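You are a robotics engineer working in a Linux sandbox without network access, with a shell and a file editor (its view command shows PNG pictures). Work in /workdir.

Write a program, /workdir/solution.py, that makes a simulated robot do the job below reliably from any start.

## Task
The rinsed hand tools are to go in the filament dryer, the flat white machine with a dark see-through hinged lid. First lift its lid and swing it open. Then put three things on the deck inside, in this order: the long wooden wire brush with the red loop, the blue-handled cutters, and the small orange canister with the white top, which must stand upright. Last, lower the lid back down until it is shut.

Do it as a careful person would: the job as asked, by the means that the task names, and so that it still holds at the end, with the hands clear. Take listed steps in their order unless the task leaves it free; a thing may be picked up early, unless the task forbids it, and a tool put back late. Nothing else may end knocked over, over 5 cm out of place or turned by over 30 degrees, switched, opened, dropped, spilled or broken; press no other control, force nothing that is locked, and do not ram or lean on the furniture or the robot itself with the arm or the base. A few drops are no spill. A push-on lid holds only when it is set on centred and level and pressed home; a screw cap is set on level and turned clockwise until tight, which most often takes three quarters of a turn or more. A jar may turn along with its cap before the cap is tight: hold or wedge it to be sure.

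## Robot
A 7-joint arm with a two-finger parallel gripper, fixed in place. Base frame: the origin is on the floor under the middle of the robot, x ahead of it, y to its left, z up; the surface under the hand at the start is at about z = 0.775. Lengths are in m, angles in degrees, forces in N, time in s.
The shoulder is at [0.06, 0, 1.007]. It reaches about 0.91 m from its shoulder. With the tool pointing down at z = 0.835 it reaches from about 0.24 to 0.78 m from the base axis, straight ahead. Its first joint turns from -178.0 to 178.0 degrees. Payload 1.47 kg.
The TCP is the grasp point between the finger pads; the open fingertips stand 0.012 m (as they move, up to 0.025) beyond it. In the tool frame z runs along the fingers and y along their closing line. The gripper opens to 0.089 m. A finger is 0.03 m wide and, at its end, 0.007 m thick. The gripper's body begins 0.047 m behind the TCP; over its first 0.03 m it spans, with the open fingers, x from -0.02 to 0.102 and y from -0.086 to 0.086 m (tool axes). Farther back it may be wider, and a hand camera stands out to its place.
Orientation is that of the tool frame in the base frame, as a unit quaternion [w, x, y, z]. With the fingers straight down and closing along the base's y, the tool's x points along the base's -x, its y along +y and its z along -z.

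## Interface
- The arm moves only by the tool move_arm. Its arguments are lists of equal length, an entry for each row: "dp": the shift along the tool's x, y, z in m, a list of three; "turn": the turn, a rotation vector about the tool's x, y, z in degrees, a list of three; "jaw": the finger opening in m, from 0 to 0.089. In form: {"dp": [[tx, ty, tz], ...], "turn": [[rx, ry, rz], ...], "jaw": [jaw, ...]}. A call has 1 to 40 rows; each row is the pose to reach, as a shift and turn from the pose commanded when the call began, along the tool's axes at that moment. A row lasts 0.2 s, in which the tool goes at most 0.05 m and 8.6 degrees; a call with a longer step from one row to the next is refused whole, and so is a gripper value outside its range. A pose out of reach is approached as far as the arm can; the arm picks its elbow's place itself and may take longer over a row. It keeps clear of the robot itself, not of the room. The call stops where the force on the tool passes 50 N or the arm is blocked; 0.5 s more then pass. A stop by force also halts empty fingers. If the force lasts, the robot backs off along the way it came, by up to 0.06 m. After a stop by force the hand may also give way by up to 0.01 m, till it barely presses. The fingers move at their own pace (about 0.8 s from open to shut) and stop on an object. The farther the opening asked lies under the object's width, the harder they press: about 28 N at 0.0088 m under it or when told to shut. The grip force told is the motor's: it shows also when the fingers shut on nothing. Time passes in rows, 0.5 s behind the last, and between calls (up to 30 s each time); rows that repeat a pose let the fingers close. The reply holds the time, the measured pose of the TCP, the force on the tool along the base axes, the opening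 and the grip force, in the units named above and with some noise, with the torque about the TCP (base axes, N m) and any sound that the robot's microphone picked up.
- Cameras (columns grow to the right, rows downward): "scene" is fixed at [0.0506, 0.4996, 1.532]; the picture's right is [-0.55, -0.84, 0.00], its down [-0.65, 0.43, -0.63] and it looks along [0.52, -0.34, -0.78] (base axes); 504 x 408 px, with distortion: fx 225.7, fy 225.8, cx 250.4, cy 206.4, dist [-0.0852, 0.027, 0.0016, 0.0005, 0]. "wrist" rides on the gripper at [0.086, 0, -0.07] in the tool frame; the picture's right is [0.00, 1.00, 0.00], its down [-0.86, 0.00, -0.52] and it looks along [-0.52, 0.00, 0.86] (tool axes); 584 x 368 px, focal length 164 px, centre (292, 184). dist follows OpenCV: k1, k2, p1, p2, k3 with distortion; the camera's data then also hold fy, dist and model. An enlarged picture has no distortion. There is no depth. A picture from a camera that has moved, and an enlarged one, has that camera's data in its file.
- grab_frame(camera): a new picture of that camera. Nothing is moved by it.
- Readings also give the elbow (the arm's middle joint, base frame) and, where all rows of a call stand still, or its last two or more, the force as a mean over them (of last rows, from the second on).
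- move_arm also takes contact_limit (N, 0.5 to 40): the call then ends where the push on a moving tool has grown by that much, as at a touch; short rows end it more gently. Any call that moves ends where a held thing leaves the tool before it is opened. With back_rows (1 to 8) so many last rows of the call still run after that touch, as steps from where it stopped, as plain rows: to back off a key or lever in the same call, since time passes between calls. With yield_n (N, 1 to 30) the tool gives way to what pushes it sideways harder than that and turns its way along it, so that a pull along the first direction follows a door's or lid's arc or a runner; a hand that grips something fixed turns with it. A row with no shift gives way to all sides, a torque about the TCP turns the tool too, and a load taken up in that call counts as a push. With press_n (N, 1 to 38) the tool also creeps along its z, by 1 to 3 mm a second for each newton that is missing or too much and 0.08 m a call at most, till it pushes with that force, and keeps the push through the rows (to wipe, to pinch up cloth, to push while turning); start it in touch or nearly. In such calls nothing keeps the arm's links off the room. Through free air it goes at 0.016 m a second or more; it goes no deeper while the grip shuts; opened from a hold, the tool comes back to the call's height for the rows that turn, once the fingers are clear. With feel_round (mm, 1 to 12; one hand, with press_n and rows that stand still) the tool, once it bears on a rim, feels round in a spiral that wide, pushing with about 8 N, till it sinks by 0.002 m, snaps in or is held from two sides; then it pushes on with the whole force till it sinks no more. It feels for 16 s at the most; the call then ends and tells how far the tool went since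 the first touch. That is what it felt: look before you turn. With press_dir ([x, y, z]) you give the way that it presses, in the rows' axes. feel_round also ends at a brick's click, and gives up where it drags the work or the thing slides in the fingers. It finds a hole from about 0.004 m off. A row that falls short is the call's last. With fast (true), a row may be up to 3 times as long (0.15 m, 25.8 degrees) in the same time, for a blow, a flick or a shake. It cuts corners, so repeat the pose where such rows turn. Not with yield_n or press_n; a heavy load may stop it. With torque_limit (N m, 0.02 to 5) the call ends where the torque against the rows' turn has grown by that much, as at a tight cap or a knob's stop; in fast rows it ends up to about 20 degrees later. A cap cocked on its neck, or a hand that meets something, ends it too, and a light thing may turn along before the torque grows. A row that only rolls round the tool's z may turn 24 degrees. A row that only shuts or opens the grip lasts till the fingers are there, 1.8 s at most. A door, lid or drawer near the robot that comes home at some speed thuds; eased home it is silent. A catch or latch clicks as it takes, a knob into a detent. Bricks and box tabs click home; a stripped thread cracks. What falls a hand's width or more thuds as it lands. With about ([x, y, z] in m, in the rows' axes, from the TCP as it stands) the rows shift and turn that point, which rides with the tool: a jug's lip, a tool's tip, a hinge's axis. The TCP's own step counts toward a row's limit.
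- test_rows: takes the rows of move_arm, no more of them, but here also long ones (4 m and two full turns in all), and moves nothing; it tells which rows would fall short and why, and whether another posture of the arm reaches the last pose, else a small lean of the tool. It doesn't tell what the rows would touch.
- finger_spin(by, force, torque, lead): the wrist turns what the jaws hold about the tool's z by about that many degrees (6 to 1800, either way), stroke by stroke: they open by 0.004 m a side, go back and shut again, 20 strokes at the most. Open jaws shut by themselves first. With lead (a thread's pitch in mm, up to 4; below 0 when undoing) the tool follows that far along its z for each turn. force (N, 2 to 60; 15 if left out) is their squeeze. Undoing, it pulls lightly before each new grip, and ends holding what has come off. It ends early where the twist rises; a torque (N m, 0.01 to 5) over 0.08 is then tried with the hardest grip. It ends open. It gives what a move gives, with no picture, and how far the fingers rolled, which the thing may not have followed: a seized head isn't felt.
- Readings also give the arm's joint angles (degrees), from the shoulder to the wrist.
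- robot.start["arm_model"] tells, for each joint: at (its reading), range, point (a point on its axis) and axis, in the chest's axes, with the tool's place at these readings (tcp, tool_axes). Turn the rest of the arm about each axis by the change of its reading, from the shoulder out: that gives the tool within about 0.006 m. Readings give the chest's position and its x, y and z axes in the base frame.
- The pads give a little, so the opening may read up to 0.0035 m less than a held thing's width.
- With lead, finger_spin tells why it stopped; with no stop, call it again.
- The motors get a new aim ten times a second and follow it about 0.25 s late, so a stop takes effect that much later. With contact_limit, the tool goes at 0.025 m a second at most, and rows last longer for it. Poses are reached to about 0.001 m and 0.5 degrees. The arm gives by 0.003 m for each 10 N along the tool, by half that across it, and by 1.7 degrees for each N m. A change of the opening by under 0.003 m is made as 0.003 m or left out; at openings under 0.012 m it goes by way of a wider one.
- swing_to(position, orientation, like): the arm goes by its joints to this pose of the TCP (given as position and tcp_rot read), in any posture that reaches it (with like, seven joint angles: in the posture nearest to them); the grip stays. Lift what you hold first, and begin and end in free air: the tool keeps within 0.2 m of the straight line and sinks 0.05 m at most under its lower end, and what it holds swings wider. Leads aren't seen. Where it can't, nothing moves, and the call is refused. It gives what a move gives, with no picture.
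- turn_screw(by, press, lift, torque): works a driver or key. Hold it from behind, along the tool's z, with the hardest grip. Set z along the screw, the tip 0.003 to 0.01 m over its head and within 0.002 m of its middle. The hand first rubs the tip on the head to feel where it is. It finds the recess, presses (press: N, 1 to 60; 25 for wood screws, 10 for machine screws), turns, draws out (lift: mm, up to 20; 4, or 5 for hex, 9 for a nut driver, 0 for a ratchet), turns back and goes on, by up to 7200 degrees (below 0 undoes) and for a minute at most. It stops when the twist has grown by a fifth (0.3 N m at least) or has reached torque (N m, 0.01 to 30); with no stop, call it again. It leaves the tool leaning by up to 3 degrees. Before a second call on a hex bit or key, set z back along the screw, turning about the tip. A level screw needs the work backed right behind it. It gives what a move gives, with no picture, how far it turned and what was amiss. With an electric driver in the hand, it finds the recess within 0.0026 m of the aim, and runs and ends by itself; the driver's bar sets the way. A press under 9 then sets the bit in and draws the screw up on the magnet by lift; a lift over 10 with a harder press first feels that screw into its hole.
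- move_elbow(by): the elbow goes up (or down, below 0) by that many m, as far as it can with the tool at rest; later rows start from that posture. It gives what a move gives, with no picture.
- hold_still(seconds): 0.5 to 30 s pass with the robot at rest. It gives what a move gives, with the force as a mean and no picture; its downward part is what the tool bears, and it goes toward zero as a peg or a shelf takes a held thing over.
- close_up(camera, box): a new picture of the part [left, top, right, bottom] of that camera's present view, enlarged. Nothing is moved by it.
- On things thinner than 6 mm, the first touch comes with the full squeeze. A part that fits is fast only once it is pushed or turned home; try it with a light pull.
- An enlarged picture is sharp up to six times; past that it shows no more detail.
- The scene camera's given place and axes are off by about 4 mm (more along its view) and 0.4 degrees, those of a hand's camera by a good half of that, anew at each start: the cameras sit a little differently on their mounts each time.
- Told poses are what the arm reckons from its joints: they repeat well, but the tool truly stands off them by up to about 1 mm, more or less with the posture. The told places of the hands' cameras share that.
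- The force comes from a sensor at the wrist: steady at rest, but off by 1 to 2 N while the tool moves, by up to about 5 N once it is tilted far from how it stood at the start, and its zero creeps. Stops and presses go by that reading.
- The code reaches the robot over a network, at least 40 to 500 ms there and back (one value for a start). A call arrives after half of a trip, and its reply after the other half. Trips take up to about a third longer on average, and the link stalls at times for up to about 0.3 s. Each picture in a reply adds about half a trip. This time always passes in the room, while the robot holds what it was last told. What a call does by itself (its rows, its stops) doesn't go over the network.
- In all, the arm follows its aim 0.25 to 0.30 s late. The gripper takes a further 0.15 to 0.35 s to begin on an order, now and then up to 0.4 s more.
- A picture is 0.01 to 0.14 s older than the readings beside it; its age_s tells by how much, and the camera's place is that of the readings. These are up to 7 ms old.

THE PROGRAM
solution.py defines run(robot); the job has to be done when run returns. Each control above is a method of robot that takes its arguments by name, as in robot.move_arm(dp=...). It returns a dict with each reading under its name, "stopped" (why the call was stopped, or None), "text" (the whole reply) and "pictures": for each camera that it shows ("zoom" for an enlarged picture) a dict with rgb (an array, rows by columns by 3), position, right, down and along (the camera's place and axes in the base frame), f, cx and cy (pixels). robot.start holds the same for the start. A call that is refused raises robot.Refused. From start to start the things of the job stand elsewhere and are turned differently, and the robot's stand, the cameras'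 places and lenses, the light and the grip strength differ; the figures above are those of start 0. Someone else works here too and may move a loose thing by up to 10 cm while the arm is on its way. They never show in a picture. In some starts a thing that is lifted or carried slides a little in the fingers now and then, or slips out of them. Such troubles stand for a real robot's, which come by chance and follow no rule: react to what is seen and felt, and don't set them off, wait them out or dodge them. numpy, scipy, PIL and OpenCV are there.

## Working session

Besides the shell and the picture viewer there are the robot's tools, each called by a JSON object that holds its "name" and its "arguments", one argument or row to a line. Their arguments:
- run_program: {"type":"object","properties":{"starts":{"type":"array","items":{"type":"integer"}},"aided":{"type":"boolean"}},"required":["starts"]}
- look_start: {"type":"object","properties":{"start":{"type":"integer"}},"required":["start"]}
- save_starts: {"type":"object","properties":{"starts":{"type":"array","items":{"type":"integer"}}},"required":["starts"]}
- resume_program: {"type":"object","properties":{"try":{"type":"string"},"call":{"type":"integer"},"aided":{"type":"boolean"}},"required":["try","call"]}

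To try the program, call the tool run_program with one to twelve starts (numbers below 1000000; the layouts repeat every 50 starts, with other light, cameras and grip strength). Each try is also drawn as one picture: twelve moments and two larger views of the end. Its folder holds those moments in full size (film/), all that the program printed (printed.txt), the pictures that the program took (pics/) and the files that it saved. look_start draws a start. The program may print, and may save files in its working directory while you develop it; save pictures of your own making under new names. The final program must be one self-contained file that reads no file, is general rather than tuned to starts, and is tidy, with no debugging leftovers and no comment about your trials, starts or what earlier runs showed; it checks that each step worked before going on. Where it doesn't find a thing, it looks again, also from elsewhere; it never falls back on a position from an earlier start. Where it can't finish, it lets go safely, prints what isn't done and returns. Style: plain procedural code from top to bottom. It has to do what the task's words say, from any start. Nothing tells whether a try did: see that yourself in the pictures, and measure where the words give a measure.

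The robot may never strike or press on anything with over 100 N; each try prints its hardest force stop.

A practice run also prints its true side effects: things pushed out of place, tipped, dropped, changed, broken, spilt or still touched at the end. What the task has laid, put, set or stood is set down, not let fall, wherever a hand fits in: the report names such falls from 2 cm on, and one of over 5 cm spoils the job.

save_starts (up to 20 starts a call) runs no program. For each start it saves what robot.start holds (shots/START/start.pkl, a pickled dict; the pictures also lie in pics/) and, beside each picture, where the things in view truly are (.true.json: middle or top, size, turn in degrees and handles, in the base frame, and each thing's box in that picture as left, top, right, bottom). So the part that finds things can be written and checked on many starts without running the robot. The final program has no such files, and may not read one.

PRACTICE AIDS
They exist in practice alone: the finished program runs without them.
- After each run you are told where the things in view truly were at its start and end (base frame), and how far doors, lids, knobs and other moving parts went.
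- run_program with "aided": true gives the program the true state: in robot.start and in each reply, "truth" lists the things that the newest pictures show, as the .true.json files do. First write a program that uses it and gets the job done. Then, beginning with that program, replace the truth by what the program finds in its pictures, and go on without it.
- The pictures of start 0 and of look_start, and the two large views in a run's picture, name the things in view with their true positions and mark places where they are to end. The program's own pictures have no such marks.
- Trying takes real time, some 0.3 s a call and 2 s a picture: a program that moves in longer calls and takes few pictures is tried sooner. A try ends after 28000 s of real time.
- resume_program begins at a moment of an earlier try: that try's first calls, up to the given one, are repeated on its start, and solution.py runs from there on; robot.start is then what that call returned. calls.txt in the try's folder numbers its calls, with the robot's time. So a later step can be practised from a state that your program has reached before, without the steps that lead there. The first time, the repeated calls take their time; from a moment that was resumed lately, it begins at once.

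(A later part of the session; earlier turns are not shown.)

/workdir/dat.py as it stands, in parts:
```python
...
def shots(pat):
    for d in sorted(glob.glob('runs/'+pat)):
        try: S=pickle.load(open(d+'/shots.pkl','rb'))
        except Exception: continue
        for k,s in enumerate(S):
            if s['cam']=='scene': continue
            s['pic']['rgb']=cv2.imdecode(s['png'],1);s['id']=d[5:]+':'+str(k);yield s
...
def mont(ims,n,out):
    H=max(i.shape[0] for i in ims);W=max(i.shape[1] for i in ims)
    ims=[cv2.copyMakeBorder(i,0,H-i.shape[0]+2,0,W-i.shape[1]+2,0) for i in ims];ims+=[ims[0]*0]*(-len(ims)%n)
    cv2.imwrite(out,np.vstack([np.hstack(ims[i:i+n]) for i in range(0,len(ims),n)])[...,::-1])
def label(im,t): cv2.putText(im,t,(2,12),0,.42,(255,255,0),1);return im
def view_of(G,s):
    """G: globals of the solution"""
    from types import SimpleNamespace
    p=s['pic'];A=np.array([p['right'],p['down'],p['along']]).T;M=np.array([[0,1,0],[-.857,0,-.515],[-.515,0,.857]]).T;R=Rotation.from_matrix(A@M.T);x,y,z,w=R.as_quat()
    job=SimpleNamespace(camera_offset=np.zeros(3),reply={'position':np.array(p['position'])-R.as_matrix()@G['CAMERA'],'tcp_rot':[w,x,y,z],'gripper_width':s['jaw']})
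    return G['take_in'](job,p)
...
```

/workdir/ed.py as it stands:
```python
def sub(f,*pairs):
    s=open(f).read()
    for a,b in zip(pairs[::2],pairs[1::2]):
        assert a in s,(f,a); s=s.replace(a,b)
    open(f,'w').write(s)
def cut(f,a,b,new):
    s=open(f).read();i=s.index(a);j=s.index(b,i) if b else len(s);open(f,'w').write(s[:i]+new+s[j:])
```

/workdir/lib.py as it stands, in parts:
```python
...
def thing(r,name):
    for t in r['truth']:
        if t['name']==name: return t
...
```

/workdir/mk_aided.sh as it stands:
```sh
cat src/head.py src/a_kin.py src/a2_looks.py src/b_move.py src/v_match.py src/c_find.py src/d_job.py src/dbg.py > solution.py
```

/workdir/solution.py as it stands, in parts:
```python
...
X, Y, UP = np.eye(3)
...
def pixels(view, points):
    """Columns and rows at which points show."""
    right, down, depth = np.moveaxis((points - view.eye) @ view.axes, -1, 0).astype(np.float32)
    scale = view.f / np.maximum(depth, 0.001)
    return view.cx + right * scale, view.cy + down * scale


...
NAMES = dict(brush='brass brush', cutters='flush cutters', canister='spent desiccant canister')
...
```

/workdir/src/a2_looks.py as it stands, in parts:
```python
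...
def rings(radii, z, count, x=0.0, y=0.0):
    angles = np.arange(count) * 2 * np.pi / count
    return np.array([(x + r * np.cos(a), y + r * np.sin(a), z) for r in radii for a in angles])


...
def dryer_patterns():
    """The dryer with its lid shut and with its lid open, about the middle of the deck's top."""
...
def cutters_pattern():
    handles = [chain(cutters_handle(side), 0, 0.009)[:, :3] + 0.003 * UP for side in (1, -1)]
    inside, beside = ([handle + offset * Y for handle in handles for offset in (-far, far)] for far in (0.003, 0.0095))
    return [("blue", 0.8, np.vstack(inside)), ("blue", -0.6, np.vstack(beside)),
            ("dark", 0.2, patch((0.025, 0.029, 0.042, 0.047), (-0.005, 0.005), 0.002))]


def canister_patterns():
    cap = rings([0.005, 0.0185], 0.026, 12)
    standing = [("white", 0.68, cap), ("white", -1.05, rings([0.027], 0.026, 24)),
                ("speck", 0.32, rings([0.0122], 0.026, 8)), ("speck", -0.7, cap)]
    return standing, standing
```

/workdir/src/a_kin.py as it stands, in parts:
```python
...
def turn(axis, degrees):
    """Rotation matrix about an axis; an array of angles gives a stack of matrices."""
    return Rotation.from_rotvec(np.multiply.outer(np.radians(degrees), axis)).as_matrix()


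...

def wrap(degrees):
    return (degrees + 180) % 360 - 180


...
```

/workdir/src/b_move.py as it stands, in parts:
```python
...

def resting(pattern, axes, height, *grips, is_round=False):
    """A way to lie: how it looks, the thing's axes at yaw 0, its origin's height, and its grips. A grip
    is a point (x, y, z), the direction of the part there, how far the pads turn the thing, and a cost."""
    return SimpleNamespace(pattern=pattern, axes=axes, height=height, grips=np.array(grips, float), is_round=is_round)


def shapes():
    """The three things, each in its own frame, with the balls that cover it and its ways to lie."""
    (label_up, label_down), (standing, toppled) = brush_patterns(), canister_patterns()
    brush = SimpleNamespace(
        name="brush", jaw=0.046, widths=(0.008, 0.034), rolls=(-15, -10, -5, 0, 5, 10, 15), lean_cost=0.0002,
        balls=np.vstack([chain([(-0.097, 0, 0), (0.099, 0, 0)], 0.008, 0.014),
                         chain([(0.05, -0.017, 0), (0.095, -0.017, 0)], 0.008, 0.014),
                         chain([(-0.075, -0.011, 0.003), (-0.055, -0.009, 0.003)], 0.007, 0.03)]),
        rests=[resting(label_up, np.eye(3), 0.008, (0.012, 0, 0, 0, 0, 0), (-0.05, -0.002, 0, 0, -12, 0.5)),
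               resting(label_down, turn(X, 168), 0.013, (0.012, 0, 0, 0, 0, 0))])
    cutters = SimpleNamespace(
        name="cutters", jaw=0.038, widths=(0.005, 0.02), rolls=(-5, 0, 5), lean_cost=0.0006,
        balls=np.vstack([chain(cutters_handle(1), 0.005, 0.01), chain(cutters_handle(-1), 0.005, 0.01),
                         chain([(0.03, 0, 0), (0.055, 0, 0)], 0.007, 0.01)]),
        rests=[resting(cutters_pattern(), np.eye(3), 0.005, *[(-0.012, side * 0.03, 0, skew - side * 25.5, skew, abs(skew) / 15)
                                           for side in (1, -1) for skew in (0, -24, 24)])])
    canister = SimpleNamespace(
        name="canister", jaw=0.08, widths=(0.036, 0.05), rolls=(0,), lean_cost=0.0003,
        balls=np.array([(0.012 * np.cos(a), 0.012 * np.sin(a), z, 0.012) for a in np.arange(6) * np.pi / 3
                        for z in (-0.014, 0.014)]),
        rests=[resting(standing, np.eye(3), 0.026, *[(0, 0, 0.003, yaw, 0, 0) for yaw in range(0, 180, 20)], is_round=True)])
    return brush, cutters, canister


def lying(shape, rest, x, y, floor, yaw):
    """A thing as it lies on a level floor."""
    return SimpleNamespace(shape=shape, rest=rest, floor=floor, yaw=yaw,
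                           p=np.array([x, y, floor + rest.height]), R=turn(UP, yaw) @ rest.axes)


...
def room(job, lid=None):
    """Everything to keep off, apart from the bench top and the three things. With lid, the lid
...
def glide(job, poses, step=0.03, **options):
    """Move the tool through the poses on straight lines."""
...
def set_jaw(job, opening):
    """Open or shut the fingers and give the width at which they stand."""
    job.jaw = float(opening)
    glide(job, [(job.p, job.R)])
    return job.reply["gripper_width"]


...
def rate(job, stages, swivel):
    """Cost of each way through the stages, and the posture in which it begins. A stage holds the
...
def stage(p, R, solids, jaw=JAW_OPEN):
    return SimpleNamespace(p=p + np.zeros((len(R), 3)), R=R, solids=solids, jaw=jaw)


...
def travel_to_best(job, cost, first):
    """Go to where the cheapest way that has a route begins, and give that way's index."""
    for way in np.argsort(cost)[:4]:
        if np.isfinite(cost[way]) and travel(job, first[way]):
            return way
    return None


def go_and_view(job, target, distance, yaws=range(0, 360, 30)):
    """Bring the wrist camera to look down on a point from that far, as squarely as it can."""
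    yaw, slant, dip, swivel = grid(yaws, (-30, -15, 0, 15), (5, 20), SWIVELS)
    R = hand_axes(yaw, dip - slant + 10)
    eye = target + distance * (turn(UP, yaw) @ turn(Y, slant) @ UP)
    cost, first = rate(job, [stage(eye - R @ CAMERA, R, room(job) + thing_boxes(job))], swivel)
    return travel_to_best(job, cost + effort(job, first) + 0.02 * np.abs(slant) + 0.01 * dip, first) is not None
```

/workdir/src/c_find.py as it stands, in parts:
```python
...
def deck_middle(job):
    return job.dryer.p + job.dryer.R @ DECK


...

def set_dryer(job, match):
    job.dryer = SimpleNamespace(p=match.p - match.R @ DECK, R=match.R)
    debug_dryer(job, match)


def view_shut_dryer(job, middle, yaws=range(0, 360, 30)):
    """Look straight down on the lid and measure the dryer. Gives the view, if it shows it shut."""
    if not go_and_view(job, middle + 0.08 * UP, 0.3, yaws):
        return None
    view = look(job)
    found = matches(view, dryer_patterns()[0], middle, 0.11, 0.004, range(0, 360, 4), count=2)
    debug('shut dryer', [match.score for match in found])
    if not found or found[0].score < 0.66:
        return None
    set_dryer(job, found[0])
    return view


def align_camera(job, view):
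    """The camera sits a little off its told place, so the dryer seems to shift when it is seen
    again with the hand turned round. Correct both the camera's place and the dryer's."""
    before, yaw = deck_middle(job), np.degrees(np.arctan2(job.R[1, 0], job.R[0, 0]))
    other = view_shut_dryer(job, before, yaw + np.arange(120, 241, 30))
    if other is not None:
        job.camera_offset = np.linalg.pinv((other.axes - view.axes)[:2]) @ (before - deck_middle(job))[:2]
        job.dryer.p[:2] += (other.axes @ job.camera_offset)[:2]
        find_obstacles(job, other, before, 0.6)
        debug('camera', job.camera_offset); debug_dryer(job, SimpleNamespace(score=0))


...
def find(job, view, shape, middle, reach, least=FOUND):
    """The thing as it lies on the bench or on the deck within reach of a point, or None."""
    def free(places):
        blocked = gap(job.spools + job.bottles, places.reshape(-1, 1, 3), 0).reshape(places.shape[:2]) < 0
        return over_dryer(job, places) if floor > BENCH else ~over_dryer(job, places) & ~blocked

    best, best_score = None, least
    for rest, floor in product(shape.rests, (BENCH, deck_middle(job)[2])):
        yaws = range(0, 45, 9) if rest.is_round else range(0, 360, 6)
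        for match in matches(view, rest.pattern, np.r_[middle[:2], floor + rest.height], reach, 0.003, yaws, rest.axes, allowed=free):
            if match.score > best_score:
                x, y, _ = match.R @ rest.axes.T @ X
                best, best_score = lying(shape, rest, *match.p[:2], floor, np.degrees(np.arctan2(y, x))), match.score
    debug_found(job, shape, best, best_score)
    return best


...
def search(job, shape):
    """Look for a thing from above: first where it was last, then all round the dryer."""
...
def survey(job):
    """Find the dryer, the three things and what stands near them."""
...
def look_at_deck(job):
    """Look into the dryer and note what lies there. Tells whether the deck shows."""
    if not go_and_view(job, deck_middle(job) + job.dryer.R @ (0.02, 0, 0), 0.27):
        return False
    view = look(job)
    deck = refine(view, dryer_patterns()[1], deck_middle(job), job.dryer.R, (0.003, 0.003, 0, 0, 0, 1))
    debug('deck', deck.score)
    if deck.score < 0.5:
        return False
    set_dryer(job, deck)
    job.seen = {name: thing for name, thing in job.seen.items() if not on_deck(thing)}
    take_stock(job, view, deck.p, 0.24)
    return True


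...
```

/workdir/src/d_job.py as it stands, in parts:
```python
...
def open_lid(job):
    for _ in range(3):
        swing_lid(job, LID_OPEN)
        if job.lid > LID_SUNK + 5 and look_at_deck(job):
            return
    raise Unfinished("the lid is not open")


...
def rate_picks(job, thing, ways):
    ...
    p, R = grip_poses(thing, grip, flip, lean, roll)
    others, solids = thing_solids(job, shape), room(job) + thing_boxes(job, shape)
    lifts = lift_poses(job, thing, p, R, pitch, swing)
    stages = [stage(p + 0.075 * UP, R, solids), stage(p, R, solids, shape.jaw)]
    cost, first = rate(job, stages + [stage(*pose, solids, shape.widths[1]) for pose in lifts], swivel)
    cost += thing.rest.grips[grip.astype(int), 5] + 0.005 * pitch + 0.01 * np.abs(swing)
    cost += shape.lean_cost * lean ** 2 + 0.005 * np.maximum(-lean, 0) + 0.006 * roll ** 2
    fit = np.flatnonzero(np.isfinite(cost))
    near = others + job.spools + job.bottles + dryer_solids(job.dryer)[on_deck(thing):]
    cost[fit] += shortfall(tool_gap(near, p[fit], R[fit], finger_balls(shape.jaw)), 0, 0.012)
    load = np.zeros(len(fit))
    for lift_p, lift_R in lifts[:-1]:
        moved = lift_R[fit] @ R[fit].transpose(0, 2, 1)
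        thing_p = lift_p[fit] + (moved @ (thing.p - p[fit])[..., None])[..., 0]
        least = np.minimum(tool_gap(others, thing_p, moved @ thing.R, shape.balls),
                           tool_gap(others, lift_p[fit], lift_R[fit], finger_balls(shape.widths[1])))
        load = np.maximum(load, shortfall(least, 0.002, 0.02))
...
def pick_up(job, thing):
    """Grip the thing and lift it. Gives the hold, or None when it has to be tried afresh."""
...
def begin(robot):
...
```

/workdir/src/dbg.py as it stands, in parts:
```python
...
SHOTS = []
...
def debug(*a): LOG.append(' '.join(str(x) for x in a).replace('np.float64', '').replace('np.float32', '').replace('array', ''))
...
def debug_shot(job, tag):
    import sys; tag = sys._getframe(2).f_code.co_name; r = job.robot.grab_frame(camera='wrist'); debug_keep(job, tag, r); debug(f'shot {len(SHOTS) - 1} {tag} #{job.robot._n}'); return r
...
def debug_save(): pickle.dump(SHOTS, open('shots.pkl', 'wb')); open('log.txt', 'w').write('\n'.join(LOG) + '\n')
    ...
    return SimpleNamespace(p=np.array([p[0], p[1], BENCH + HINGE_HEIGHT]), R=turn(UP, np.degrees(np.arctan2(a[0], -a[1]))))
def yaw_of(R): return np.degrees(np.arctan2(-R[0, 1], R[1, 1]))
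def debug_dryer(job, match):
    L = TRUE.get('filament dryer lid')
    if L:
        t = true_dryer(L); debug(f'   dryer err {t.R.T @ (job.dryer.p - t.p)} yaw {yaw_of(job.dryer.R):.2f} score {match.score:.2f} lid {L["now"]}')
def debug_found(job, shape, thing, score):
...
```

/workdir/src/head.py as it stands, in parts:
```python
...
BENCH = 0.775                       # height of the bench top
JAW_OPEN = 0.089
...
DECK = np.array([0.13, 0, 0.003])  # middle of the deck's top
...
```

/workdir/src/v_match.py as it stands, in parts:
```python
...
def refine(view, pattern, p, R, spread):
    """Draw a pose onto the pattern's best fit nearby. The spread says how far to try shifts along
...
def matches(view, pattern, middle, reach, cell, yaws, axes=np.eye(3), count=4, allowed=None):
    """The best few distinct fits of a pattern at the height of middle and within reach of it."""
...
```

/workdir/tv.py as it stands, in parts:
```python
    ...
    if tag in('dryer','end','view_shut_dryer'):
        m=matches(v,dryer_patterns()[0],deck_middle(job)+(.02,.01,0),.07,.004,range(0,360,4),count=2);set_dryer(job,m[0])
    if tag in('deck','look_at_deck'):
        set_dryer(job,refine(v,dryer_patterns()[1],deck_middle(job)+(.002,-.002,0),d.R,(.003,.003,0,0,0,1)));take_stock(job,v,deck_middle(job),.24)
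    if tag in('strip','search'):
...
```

```bash
cd /workdir && sed -i 's/dryer_solids(job.dryer)\[on_deck(thing):\]/dryer_solids(job.dryer)[int(on_deck(thing)):]/' src/d_job.py && sh mk_aided.sh && cut -c1-190 runs/012_start2/log.txt | grep -v "^obstacle\| none" | sed 's/ q \[.*\] lid/ lid/'; grep -h "camera\|dryer err" runs/012_start1/log.txt runs/012_start15/log.txt runs/012_start7/log.txt | cut -c1-80
```

```text
guesses [(([0.4328, 0.303 , 0.83  ]), (0.6540042)), (([ 0.7213, -0.5604,  0.83  ]), (0.38855898)), (([0.3491, 0.2215, 0.83  ]), (0.36223337))]
shot 1 view_shut_dryer #3
shut dryer [(0.7779492), (0.53942496)]
   dryer err [ 0.0047 -0.0036  0.    ] yaw 45.14 score 0.78 lid -0.0
   swing off [ 3.  0. -4.  0.  1. -0. -0.] at [ 53.   9.   0.  81. -14.  96. 113.]
shot 2 view_shut_dryer #5
shut dryer [(0.7824941), (0.5422616)]
   dryer err [0.0005 0.0033 0.    ] yaw 45.10 score 0.78 lid -0.0
camera [-0.0022 -0.0033 -0.001 ]
   dryer err [ 0.0017 -0.0007  0.    ] yaw 45.10 score 0.00 lid -0.0
shot 3 overview #7
   brush 0.85 rest 0 at [ 0.339   0.4861 -0.044 ] yaw 132 | true [ 0.3345  0.4838 -0.044 ] tilt 5 ERR 5mm -3deg
   cutters 0.97 rest 0 at [ 0.0525  0.2811 -0.047 ] yaw -126 | true [ 0.0533  0.2817 -0.047 ] tilt 0 ERR 1mm 1deg
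   canister 0.99 rest 0 at [ 0.2009  0.2505 -0.026 ] yaw -2 | true [ 0.201   0.2506 -0.026 ] tilt 0 ERR 0mm 0deg
shot 4 overview #9
   brush 0.78 rest 0 at [ 0.3344  0.4829 -0.044 ] yaw 134 | true [ 0.3345  0.4838 -0.044 ] tilt 5 ERR 1mm -1deg
handle way (([-1.  ,  0.  , -8.  ,  0.15]), (0.0), (0.8842765468663843))
  25.2 #15 handle gripped | p [0.5379, 0.4098, 0.8949] F [-2.1, -2.2, 1.0] w 0.0116 lid -0.0 [0.335, 0.208, 0.827] 
  28.9 #16 lid 15.0 give [-0.0003 -0.0002 -0.0001] | p [0.5204, 0.3925, 0.9656] F [-0.7, -2.0, -2.7] w 0.0116 lid 14.6 [0.335, 0.208, 0.827] 
  32.6 #17 lid 30.0 give [-0.0004 -0.0006 -0.0003] | p [0.4903, 0.3621, 1.0297] F [3.5, 0.6, 0.3] w 0.0116 lid 29.6 [0.335, 0.208, 0.827] 
  36.3 #18 lid 45.0 give [-0.     -0.0005  0.    ] | p [0.4496, 0.3214, 1.079] F [1.4, 2.3, 0.2] w 0.0112 lid 44.6 [0.335, 0.208, 0.827] 
  40.0 #19 lid 60.0 give [-0.     -0.0003  0.0003] | p [0.4009, 0.2726, 1.1114] F [0.5, 0.7, 0.0] w 0.0116 lid 59.6 [0.335, 0.208, 0.827] 
  43.8 #20 lid 75.0 give [-0.     -0.0003  0.0004] | p [0.3474, 0.2191, 1.1256] F [-1.3, 1.3, -1.7] w 0.0112 lid 74.8 [0.335, 0.208, 0.827] 
  47.1 #21 lid 85.8 give [-0.0003 -0.0001  0.0001] | p [0.3088, 0.1795, 1.1273] F [0.1, 0.5, 1.4] w 0.0116 lid 86.8 [0.336, 0.209, 0.831] stopped in row 7: th
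  51.9 #24 handle left | p [0.3052, 0.1759, 1.1872] F [0.1, 0.2, -0.2] w 0.0888 lid 86.7 [0.336, 0.209, 0.832] 
shot 5 look_at_deck #28
deck 0.9023025
   dryer err [0.0006 0.0014 0.    ] yaw 44.42 score 0.90 lid 86.7
   canister 0.77 rest 0 at [ 0.1991  0.2546 -0.026 ] yaw 41 | true [ 0.1977  0.2509 -0.026 ] tilt 0 ERR 4mm 0deg
   swing off [-0. -2.  6.  0. -5. -2. -0.] at [ 90.  78. -80.  45. 105.  86. -90.]
pick brush [  1.   0.  30.  -5.   0.   0. -80.] [ 89.9921  78.1898 -80.      44.5769 104.5471  86.0966 -90.1834] 1.286164018859236
shot 6 pick_up #35
   brush 0.93 rest 0 at [ 0.3284  0.4853 -0.044 ] yaw 135 | true [ 0.3285  0.4856 -0.044 ] tilt 5 ERR 0mm -0deg
   now 1.6106620435077554
  76.6 #38 down [0. 0. 0.] | p [0.2749, 0.7412, 0.8054] F [-0.2, 0.0, -0.1] w 0.0456 lid 86.7 [0.336, 0.209, 0.832] 
  77.8 #39 gripped | p [0.2745, 0.7412, 0.8065] F [-1.0, -0.5, 1.9] w 0.0268 lid 86.7 [0.336, 0.209, 0.832] 
  84.4 #41 pick failed | p [0.3351, 0.6803, 0.9008] F [-0.7, -0.2, 0.1] w 0.0 lid 86.7 [0.336, 0.209, 0.832] stopped in row 9: the held thing left the tool;
shot 7 overview #48
   brush 0.77 rest 0 at [ 0.3397  0.3537 -0.044 ] yaw 114 | true [ 0.34    0.3556 -0.046 ] tilt 0 ERR 2mm -0deg
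   swing off [-2. -2.  5. -0. -4. -3. -0.] at [ 95.  62. -60.  72.  95.  70. -92.]
pick brush [  0.   0.  40.   0.   0.   0. -60.] [ 94.6736  62.2002 -60.      72.4183  94.9661  70.2217 -92.0269] 0.6030757864647525
shot 8 pick_up #52
   brush 0.95 rest 0 at [ 0.3403  0.355  -0.044 ] yaw 114 | true [ 0.34    0.3556 -0.046 ] tilt 0 ERR 1mm -0deg
   now 0.6753057580516928
 105.5 #55 down [0. 0. 0.] | p [0.3314, 0.6975, 0.8032] F [-0.3, 0.0, 0.3] w 0.046 lid 86.7 [0.336, 0.209, 0.832] 
 107.0 #56 gripped | p [0.3329, 0.6974, 0.8043] F [0.6, 0.5, 2.0] w 0.0164 lid 86.7 [0.336, 0.209, 0.832] 
 109.5 #57 lifted | p [0.3326, 0.6974, 0.8883] F [-0.5, -0.3, 0.0] w 0.0164 lid 86.7 [0.336, 0.209, 0.832] 
place 0.005278153674929783 [ 51.8502  29.0903   0.      86.749  -23.2689  97.1727 146.4181] [ 0.    -0.     0.008]
shot 9 glance_at_deck #63
 126.5 #64 lowered 0.0028 | p [0.4276, 0.3068, 0.8611] F [0.2, -0.3, 0.1] w 0.0164 lid 83.7 [0.336, 0.209, 0.83] stopped in row 25: the force on the tool chan
shot 10 look_at_deck #69
deck 0.83932626
   dryer err [-0.0001  0.0022  0.    ] yaw 43.98 score 0.84 lid 83.7
   brush 0.98 rest 0 at [ 0.1294 -0.0023  0.011 ] yaw -91 | true [ 0.1288 -0.0027  0.007 ] tilt 1 ERR 1mm -0deg
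   placed brush (([-0.0014, -0.0026,  0.    ]), 'wall', ([0.029]))
   swing off [-15.  -0.  15.   0.   1.  -0.  -0.] at [ 81.  -3.   0. 140. -48.  37.  90.]
pick cutters [  0. 180.  30.  -5.   0.   0.   0.] [ 81.2693  -2.5645   0.     140.421  -47.9646  36.8943  89.8201] 2.2880631270177787
shot 11 pick_up #73
   cutters 1.00 rest 0 at [ 0.0474  0.2788 -0.047 ] yaw -128 | true [ 0.0483  0.2799 -0.047 ] tilt 0 ERR 1mm -1deg
   now 2.3162899637341496
 144.8 #76 down [-0.0001 -0.0008 -0.0002] | p [0.1917, 0.4297, 0.8055] F [0.0, -0.2, 0.1] w 0.0376 lid 83.7 [0.336, 0.209, 0.83] stopped in row 6: the force 
 146.2 #77 gripped | p [0.1917, 0.4297, 0.8056] F [-0.1, 0.1, 0.5] w 0.0112 lid 83.7 [0.336, 0.209, 0.83] 
 148.7 #78 lifted | p [0.1912, 0.431, 0.8908] F [0.2, -0.3, -0.8] w 0.0112 lid 83.7 [0.336, 0.209, 0.83] 
place 1.4647099309137679 [ 47.9476  26.7965   0.      87.7049 -20.925   87.6939 139.462 ] [ 0.06  -0.02   0.005]
shot 12 glance_at_deck #81
 159.5 #82 lowered -0.0005 | p [0.4638, 0.3177, 0.8603] F [0.7, -0.3, 0.5] w 0.0108 lid 82.4 [0.335, 0.209, 0.83] stopped in row 26: the force on the tool ch
shot 13 look_at_deck #87
deck 0.8161107
   dryer err [0.0003 0.0012 0.    ] yaw 44.18 score 0.82 lid 82.4
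   brush 0.98 rest 0 at [0.1261 0.0013 0.011 ] yaw -88 | true [0.1256 0.0021 0.007 ] tilt 1 ERR 1mm 0deg
   cutters 0.98 rest 0 at [ 0.1843 -0.0244  0.008 ] yaw 118 | true [ 0.1857 -0.0242  0.005 ] tilt 1 ERR 1mm -0deg
   placed cutters (([-0.0059, -0.004 ,  0.    ]), 'wall', ([0.02]))
pick canister [  6. 180.  30.   0.   0.   0.   0.] [ 75.9615  28.7402   0.      95.9401 -34.0659  62.7977 112.8867] 1.5005223671987329
shot 14 pick_up #89
   canister 1.00 rest 0 at [ 0.197   0.2526 -0.026 ] yaw -2 | true [ 0.1976  0.2513 -0.026 ] tilt 0 ERR 1mm 0deg
pick canister [  8. 180.  30.   0.   0.   0.   0.] [ 75.9433  29.1618   0.      95.0878 -33.3492  64.3717 114.6546] 1.500522367198728
shot 15 pick_up #91
   canister 1.00 rest 0 at [ 0.1971  0.2525 -0.026 ] yaw -2 | true [ 0.1976  0.2513 -0.026 ] tilt 0 ERR 1mm 0deg
   now 1.501422367198719
 175.9 #94 down [0. 0. 0.] | p [0.2998, 0.5286, 0.8042] F [0.3, -0.4, -0.1] w 0.08 lid 82.4 [0.335, 0.209, 0.83] 
 178.1 #95 gripped | p [0.2998, 0.5285, 0.8039] F [0.1, -0.4, 0.1] w 0.0439 lid 82.4 [0.335, 0.209, 0.83] 
 180.5 #96 lifted | p [0.2993, 0.5282, 0.8892] F [0.0, -0.1, -0.7] w 0.0439 lid 82.4 [0.335, 0.209, 0.83] 
place 1.2393705168067797 [   3.2888   44.4831   40.       68.1449  -11.8849  102.2043 -148.2353] [ 0.04  -0.07   0.026]
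shot 16 glance_at_deck #100
   brush 0.96 rest 0 at [0.1258 0.0008 0.011 ] yaw -89 | true [0.1256 0.0021 0.007 ] tilt 1 ERR 1mm -1deg
 195.7 #101 lowered 0.0037 | p [0.5059, 0.2787, 0.8627] F [-0.4, -0.5, 0.3] w 0.0436 lid 81.1 [0.335, 0.209, 0.829] stopped in row 25: the force on the tool 
shot 17 look_at_deck #107
deck 0.8154761
   dryer err [ 0.0005 -0.0006  0.    ] yaw 44.99 score 0.82 lid 81.1
   brush 0.97 rest 0 at [0.1256 0.0013 0.011 ] yaw -88 | true [0.1255 0.0022 0.006 ] tilt 1 ERR 1mm -0deg
   cutters 0.99 rest 0 at [ 0.184  -0.0245  0.008 ] yaw 117 | true [ 0.1845 -0.0243  0.005 ] tilt 1 ERR 1mm -1deg
   canister 0.62 rest 0 at [ 0.1671 -0.069   0.029 ] yaw 29 | true [ 0.1671 -0.0693  0.026 ] tilt 1 ERR 0mm 0deg
   placed canister (([-0.0017,  0.0016,  0.    ]), 'wall', ([0.0244]))
handle way (([ 1.  ,  0.  , -8.  ,  0.15]), (0.0), (0.9628834710288703))
 217.5 #115 handle gripped | p [0.343, 0.2163, 1.1258] F [-0.6, -0.3, -0.1] w 0.0112 lid 75.8 [0.335, 0.208, 0.827] 
 222.0 #116 lid 61.0 give [-0.  0. -0.] | p [0.3966, 0.2693, 1.1127] F [-0.3, 0.2, 0.2] w 0.0116 lid 60.8 [0.335, 0.208, 0.827] 
 225.8 #117 lid 46.0 give [-0.0001  0.0001 -0.0001] | p [0.4457, 0.3182, 1.0818] F [-1.1, 0.1, 0.1] w 0.0112 lid 45.8 [0.335, 0.208, 0.827] 
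 229.5 #118 lid 31.0 give [-0.0002  0.0001 -0.0002] | p [0.487, 0.3596, 1.0333] F [0.8, -0.7, 0.0] w 0.0116 lid 30.9 [0.335, 0.208, 0.827] 
 233.2 #119 lid 16.0 give [-0.0001 -0.0001 -0.0002] | p [0.5186, 0.3909, 0.9714] F [-0.1, 0.1, 0.4] w 0.0116 lid 15.9 [0.335, 0.208, 0.827] 
 237.8 #120 lid 1.0 give [-0.0002 -0.0001 -0.0002] | p [0.5372, 0.4097, 0.9] F [-0.3, -1.2, 0.0] w 0.0116 lid 0.9 [0.335, 0.208, 0.827] 
 239.5 #121 lid 0.2 give [-0.0003 -0.0003 -0.0003] | p [0.5379, 0.4105, 0.8956] F [-0.7, -1.7, 0.6] w 0.0116 lid -0.0 [0.335, 0.208, 0.827] stopped in row 6: t
 245.1 #124 handle left | p [0.5437, 0.4163, 0.9543] F [0.0, 0.1, -0.3] w 0.0888 lid -0.0 [0.335, 0.208, 0.827] 
   swing off [-2. -1.  3.  1. -1. -1.  1.] at [  31.   27.    0.   53.    8.  112. -147.]
shot 18 view_shut_dryer #126
shut dryer [(0.79444057), (0.53992325)]
   dryer err [ 0.0022 -0.0004  0.    ] yaw 45.10 score 0.79 lid -0.0
   dryer err [ 0.0033 -0.0055  0.    ] yaw 46.15 score 0.72 lid -0.0
   dryer err [ 0.0005 -0.0013  0.    ] yaw 44.74 score 0.78 lid -0.0
camera [ 0.0001 -0.0016 -0.0005]
   dryer err [ 0.0022 -0.001   0.    ] yaw 44.74 score 0.00 lid -0.0
   dryer err [0.0009 0.0003 0.    ] yaw 44.41 score 0.86 lid 89.1
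   dryer err [-0.0008 -0.0008  0.    ] yaw 44.93 score 0.82 lid 88.9
   dryer err [-0.0002  0.0004  0.    ] yaw 44.67 score 0.80 lid 87.0
   dryer err [ 0.0002 -0.0021  0.    ] yaw 45.29 score 0.78 lid 85.2
   dryer err [ 0.0018 -0.0005  0.    ] yaw 45.10 score 0.75 lid -0.0
   dryer err [ 0.0017 -0.0025  0.    ] yaw 45.65 score 0.79 lid -0.0
   dryer err [-0.0022  0.0013  0.    ] yaw 45.15 score 0.79 lid -0.0
camera [0.0022 0.0008 0.0002]
   dryer err [-0.0002  0.      0.    ] yaw 45.15 score 0.00 lid -0.0
   dryer err [-0.0007 -0.0021  0.    ] yaw 45.35 score 0.86 lid 89.3
   dryer err [-0.0002  0.0012  0.    ] yaw 45.09 score 0.82 lid 88.4
   dryer err [0.     0.0008 0.    ] yaw 45.04 score 0.79 lid 85.7
   dryer err [-0.0008 -0.001   0.    ] yaw 45.27 score 0.75 lid 85.2
   dryer err [-0.0004  0.0003  0.    ] yaw 45.30 score 0.79 lid -0.0
   dryer err [0.0022 0.0087 0.    ] yaw -0.57 score 0.81 lid -0.0
   dryer err [-0.0039 -0.0057  0.    ] yaw 0.68 score 0.79 lid -0.0
camera [-0.0036  0.0064  0.0019]
   dryer err [ 0.0025 -0.0017  0.    ] yaw 0.68 score 0.00 lid -0.0
   dryer err [0.0023 0.003  0.    ] yaw -0.26 score 0.85 lid 89.1
   dryer err [ 0.0018 -0.0018  0.    ] yaw 0.40 score 0.80 lid 89.0
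   dryer err [0.0028 0.0005 0.    ] yaw 0.45 score 0.77 lid 88.5
```

View /workdir/runs/012_start15/film.png

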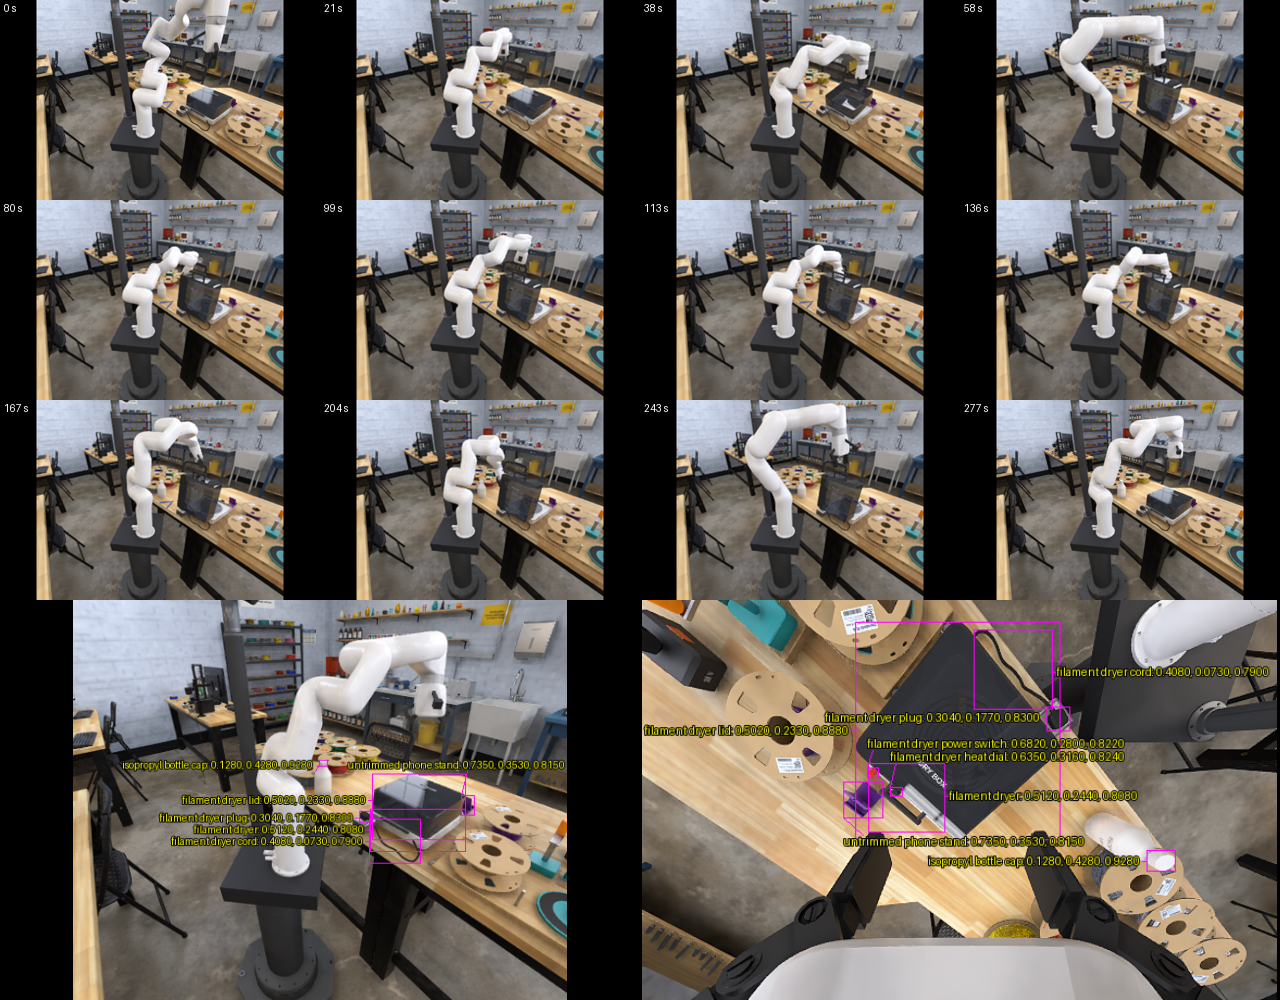

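```bash
cd /workdir && cat > t9.py <<'E'
exec(open('solution.py').read());from dat import *
ims=[]
last={}
for s in shots('01[12]*'):
    if s['tag'] in('deck','look_at_deck') and s['all'][NAMES['canister']]['centre'][2]>.84: last.setdefault(s['id'].split(':')[0],s)
for s in last.values():
    v=view_of(globals(),s);x,y=[int(a[0]) for a in pixels(v,np.array([s['all'][NAMES['canister']]['centre']])+.026*UP)];c=lambda a:cv2.resize(a[y-35:y+35,x-35:x+35],None,fx=2.8,fy=2.8,interpolation=cv2.INTER_NEAREST)
    g=lambda k:c(np.dstack([(v.maps[k]*255).astype('uint8')]*3))
    ims.append(np.vstack([label(c(s['pic']['rgb']),s['id']),g('white'),g('speck')]))
mont(ims,9,'v/m1.png')
E
python3 t9.py
```

```text
(no output)
```

View /workdir/v/m1.png

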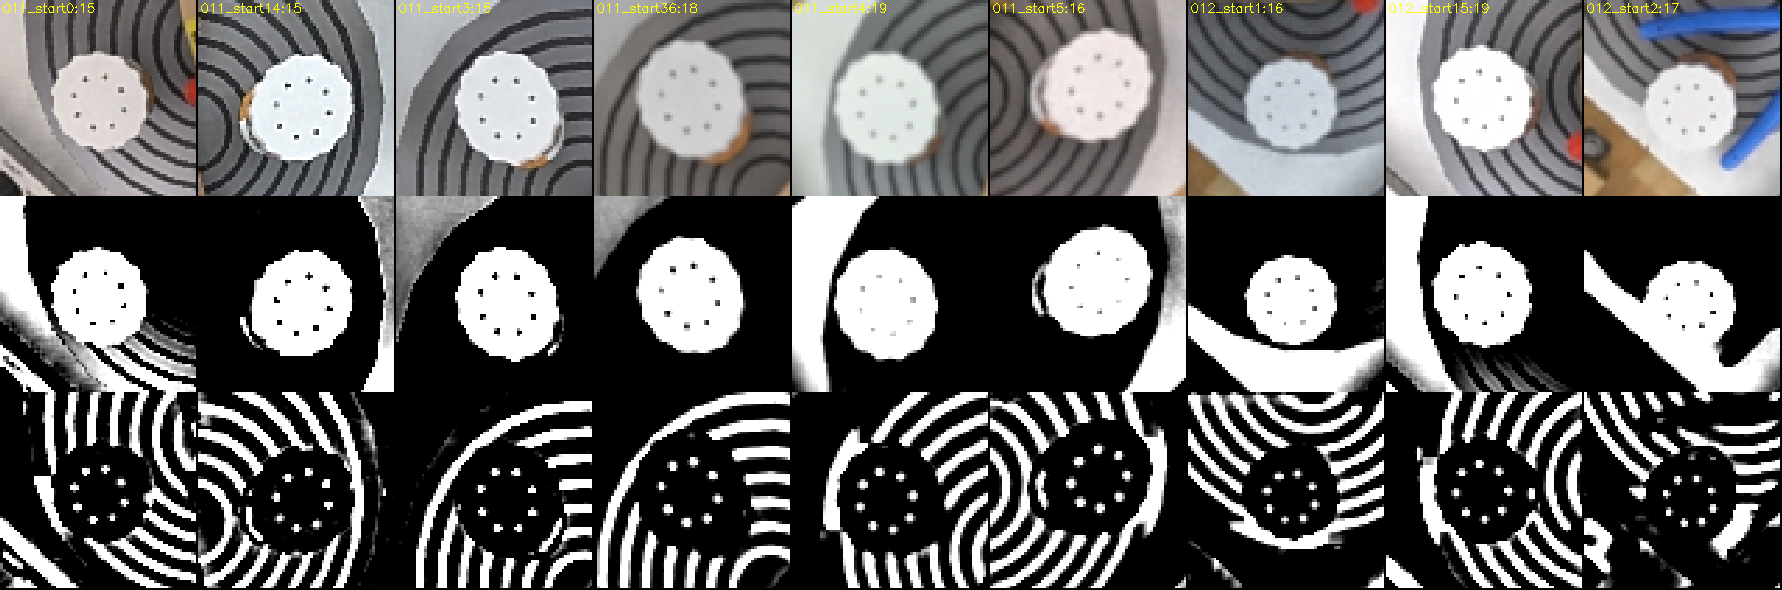

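```bash
cd /workdir && python3 - <<'E'
from ed import *
cut('src/a2_looks.py','def canister_patterns',None,'''def canister_patterns():
    """The standing canister, told by its cap's outline or by the holes in it, and the toppled one."""
    cap, holes = rings([0.005, 0.0185], 0.026, 12), rings([0.0122], 0.026, 16)
    by_outline = [("white", 0.68, cap), ("white", -1.05, rings([0.027], 0.026, 24)), ("speck", 0.32, holes[::2]), ("speck", -0.7, cap)]
    by_holes = [("white", 0.35, cap), ("speck", 0.65, holes[::2]), ("speck", -0.5, holes[1::2]), ("speck", -0.7, cap)]
    return [by_outline, by_holes], []
''')
sub('src/b_move.py','def resting(pattern,','def resting(patterns,','pattern=pattern,','patterns=patterns,','resting(label_up,','resting([label_up],','resting(label_down,','resting([label_down],','resting(cutters_pattern(),','resting([cutters_pattern()],')
cut('src/c_find.py','    best, best_score = None, least','    debug_found','''    best, best_score = None, least
    for rest, floor in product(shape.rests, (BENCH, deck_middle(job)[2])):
        level, yaws = np.r_[middle[:2], floor + rest.height], range(0, 45, 9) if rest.is_round else range(0, 360, 6)
        for pattern in rest.patterns:
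            for match in matches(view, pattern, level, reach, 0.003, yaws, rest.axes, allowed=free):
                if match.score > best_score:
                    yaw = 0 if rest.is_round else yaw_of(match.R @ rest.axes.T)
                    best, best_score = lying(shape, rest, *match.p[:2], floor, yaw), match.score
''')
sub('src/c_find.py','deck_middle(job), np.degrees(np.arctan2(job.R[1, 0], job.R[0, 0]))','deck_middle(job), yaw_of(job.dryer.R)',
'''    before, yaw = deck_middle(job), yaw_of(job.dryer.R)
    other = view_shut_dryer(job, before, yaw + np.arange(120, 241, 30))
''','''    before, axes = deck_middle(job), job.dryer.R
    other = view_shut_dryer(job, before, yaw_of(job.R) + np.arange(120, 241, 30))
''','''        job.dryer.p[:2] += (other.axes @ job.camera_offset)[:2]
''','''        shift = other.axes @ job.camera_offset * (1, 1, 0)
        set_dryer(job, deck_middle(job) + shift, turn(UP, yaw_of(axes @ job.dryer.R.T) / 2) @ job.dryer.R)
''','; debug_dryer(job, SimpleNamespace(score=0))','',
'''def set_dryer(job, match):
    job.dryer = SimpleNamespace(p=match.p - match.R @ DECK, R=match.R)
    debug_dryer(job, match)''','''def set_dryer(job, middle, axes):
    job.dryer = SimpleNamespace(p=middle - axes @ DECK, R=axes)
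    debug_dryer(job)''','set_dryer(job, found[0])','set_dryer(job, found[0].p, found[0].R)','set_dryer(job, deck)','set_dryer(job, deck.p, job.dryer.R)')
sub('src/a_kin.py','def wrap(','''def yaw_of(R):
    return np.degrees(np.arctan2(R[1, 0], R[0, 0]))


def wrap(''')
sub('src/dbg.py','def yaw_of(R): return np.degrees(np.arctan2(-R[0, 1], R[1, 1]))\n','','def debug_dryer(job, match)','def debug_dryer(job)',' score {match.score:.2f}','')
sub('tv.py','set_dryer(job,m[0])','set_dryer(job,m[0].p,m[0].R);debug(m[0].score)','set_dryer(job,refine(v,dryer_patterns()[1],deck_middle(job)+(.002,-.002,0),d.R,(.003,.003,0,0,0,1)))','set_dryer(job,refine(v,dryer_patterns()[1],deck_middle(job)+(.002,-.002,0),d.R,(.003,.003,0,0,0,1)).p,d.R)')
E
cat > x2.py <<'E'

def run(robot):
    job = begin(robot); brush, cutters, canister = job.shapes
    def views(at):
        for h, y in ((.38, range(0, 360, 30)), (.27, range(0, 360, 30)), (.17, range(0, 360, 30))):
            if go_and_view(job, np.array(at), h, y): debug_shot(job, 'x'); SHOTS[-1]['tag'] = 'x'
    def get(shape):
        for _ in range(4):
            h = pick_up(job, job.seen.get(shape.name) or search(job, shape))
            if h: return h
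    def drop(): set_jaw(job, .07); job.load = np.zeros((0, 4)); job.robot.hold_still(seconds=2); glide(job, [(job.p + .07 * UP, job.R)]); set_jaw(job, JAW_OPEN)
    try:
        survey(job); open_lid(job); D = job.dryer
        h = get(canister); lean = np.degrees(np.arcsin(job.R[2, 0])); R = job.R @ turn(Y, -(lean + 25))
        glide(job, [(job.p, R)]); drop(); views(h.thing.p)
        for shape, at in ((cutters, (.13, .135, .05)), (brush, (.2, .14, .05))):
            h = get(shape); p = D.p + D.R @ at; yaw = yaw_of(D.R) + 90
            opts = [(turn(UP, yaw + k) @ h.R[0], p + turn(UP, yaw + k) @ h.p[0], sw) for k in (0, 180, 25, 205) for sw in (-40, 0, 40)]
            cost, first = rate(job, [stage(np.array([o[1] for o in opts]), np.array([o[0] for o in opts]), room(job), .03)], np.array([o[2] for o in opts]))
            debug('drop way', travel_to_best(job, cost, first)); drop(); views(p - .05 * UP)
    finally:
        debug_save()
E
sh mk_exp.sh x2.py; python3 tv.py '012*' look_at_deck | grep -o "^start[0-9:]*\|canister.*" | paste - - | awk '{printf "%s %s %s; ", $1,$3,$7}'
```

```text
start1:5 none ; start1:8 0.84 2mm; start1:11 0.79 2mm; start1:16 0.99 2mm; start15:5 none ; start15:13 none ; start15:16 none ; start15:19 1.00 2mm; start2:5 0.77 8mm; start2:10 none ; start2:13 none ; start2:17 1.00 4mm; start7:8 none ; start7:11 none ; start7:14 none ; 
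```

{"name": "run_program", "arguments": {
  "starts": [0,3],
  "aided": true
}}

```text
start 0: the program ran to its end; ended at 234 s after 120 calls; force stops 0; side effects: brass brush tipped; cutters was dropped, not set down; brass brush was dropped, not set down; brass brush was let fall 6 cm into its place; flush cutters was let fall 5 cm into its place; picture: runs/013_start0/film.png
truly, at the start (base frame, m): filament dryer lid middle [0.502, 0.304, 0.888], turned to -0.0 degrees (shut 0.0, open 100.0); brass brush middle [0.304, 0.79, 0.788], turned 45.0 degrees; flush cutters middle [0.4, 0.591, 0.78], turned 11.0 degrees; spent desiccant canister middle [0.515, 0.689, 0.801], turned 133.0 degrees
truly, at the end (base frame, m): filament dryer lid middle [0.378, 0.18, 0.973], turned to 81.9 degrees (shut 0.0, open 100.0); brass brush middle [0.432, 0.513, 0.813], turned 132.0 degrees; filament dryer deck top [0.499, 0.301, 0.828], turned 135.0 degrees; flush cutters middle [0.405, 0.412, 0.811], turned -133.0 degrees; spent desiccant canister middle [0.433, 0.617, 0.801], turned 130.0 degrees; flush cutters handle middle [0.429, 0.46, 0.802], turned to -0.0 degrees (shut 0.0, open 19.0); filament dryer start button middle [0.538, 0.478, 0.819], slid to -0.0 (shut 0.0, open 0.004); filament dryer middle [0.513, 0.314, 0.809], turned 135.0 degrees; filament dryer plug middle [0.304, 0.247, 0.83], turned 39.0 degrees; isopropyl bottle cap middle [0.128, 0.498, 0.928], turned 136.0 degrees; isopropyl bottle middle [0.128, 0.498, 0.854], turned 136.0 degrees; filament dryer cord middle [0.408, 0.144, 0.791]; untrimmed phone stand middle [0.735, 0.424, 0.815], turned 135.0 degrees; red filament spool middle [0.175, 0.778, 0.808], turned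 33.0 degrees; grey filament spool middle [0.042, 0.627, 0.808], turned 35.0 degrees
truly, parts that move: filament dryer lid turns from 0 (shut) to 100 (open) degrees: -0 at the start, -0 to 89.4 on the way, 81.9 at the end; winder take up turntable turns from 0 (shut) to 360 (open) degrees: -0 at the start, -0 to -0 on the way, -0 at the end; filament dryer heat dial turns from 0 (shut) to 120 (open) degrees: 0 at the start, 0 to 0 on the way, 0 at the end; filament dryer power switch turns from 0 (shut) to 44 (open) degrees: -0 at the start, -0 to -0 on the way, -0 at the end; spool winder crank turns from 0 (shut) to 360 (open) degrees: -0 at the start, -0 to -0 on the way, -0 at the end; flush cutters handle turns from 0 (shut) to 19 (open) degrees: -0 at the start, -0 to -0 on the way, -0 at the end; filament dryer start button slides from 0 (shut) to 4 (open) mm: -0 at the start, -0 to -0 on the way, -0 at the end

start 3: the program ran to its end; ended at 167 s after 97 calls; force stops 0; side effects: cutters tipped; brass brush tipped; brass brush was dropped, not set down; spent desiccant was dropped, not set down; cutters was dropped, not set down; brass brush was let fall 5 cm into its place; picture: runs/013_start3/film.png
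truly, at the start (base frame, m): filament dryer lid middle [0.537, 0.268, 0.888], turned to -0.0 degrees (shut 0.0, open 100.0); brass brush middle [0.339, 0.755, 0.788], turned 45.0 degrees; flush cutters middle [0.409, 0.442, 0.78], turned -153.0 degrees; spent desiccant canister middle [0.485, 0.609, 0.801], turned -38.0 degrees
truly, at the end (base frame, m): filament dryer lid middle [0.418, 0.149, 0.973], turned to 79.1 degrees (shut 0.0, open 100.0); brass brush middle [0.471, 0.47, 0.808], turned 45.0 degrees; filament dryer deck top [0.534, 0.265, 0.827], turned 135.0 degrees; flush cutters middle [0.435, 0.41, 0.783], turned 76.0 degrees; spent desiccant canister middle [0.468, 0.587, 0.801], turned -59.0 degrees; flush cutters handle middle [0.442, 0.374, 0.822], turned to -0.0 degrees (shut 0.0, open 19.0); filament dryer start button middle [0.573, 0.443, 0.819], slid to -0.0 (shut 0.0, open 0.004); filament dryer middle [0.548, 0.279, 0.809], turned 135.0 degrees; filament dryer plug middle [0.339, 0.212, 0.83], turned 39.0 degrees; isopropyl bottle cap middle [0.163, 0.463, 0.928], turned 136.0 degrees; isopropyl bottle middle [0.163, 0.463, 0.854], turned 136.0 degrees; filament dryer cord middle [0.443, 0.108, 0.791]; untrimmed phone stand middle [0.771, 0.389, 0.815], turned 135.0 degrees; red filament spool middle [0.21, 0.742, 0.808], turned 33.0 degrees; grey filament spool middle [0.077, 0.591, 0.808], turned 35.0 degrees
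truly, parts that move: filament dryer lid turns from 0 (shut) to 100 (open) degrees: -0 at the start, -0 to 88.9 on the way, 79.1 at the end; winder take up turntable turns from 0 (shut) to 360 (open) degrees: -0 at the start, -0 to -0 on the way, -0 at the end; spool winder crank turns from 0 (shut) to 360 (open) degrees: -0 at the start, -0 to -0 on the way, -0 at the end; filament dryer heat dial turns from 0 (shut) to 120 (open) degrees: 0 at the start, 0 to 0 on the way, 0 at the end; filament dryer power switch turns from 0 (shut) to 44 (open) degrees: -0 at the start, -0 to -0 on the way, -0 at the end; flush cutters handle turns from 0 (shut) to 19 (open) degrees: -0 at the start, -0 to -0 on the way, -0 at the end; filament dryer start button slides from 0 (shut) to 4 (open) mm: -0 at the start, -0 to -0 on the way, -0 at the end
```

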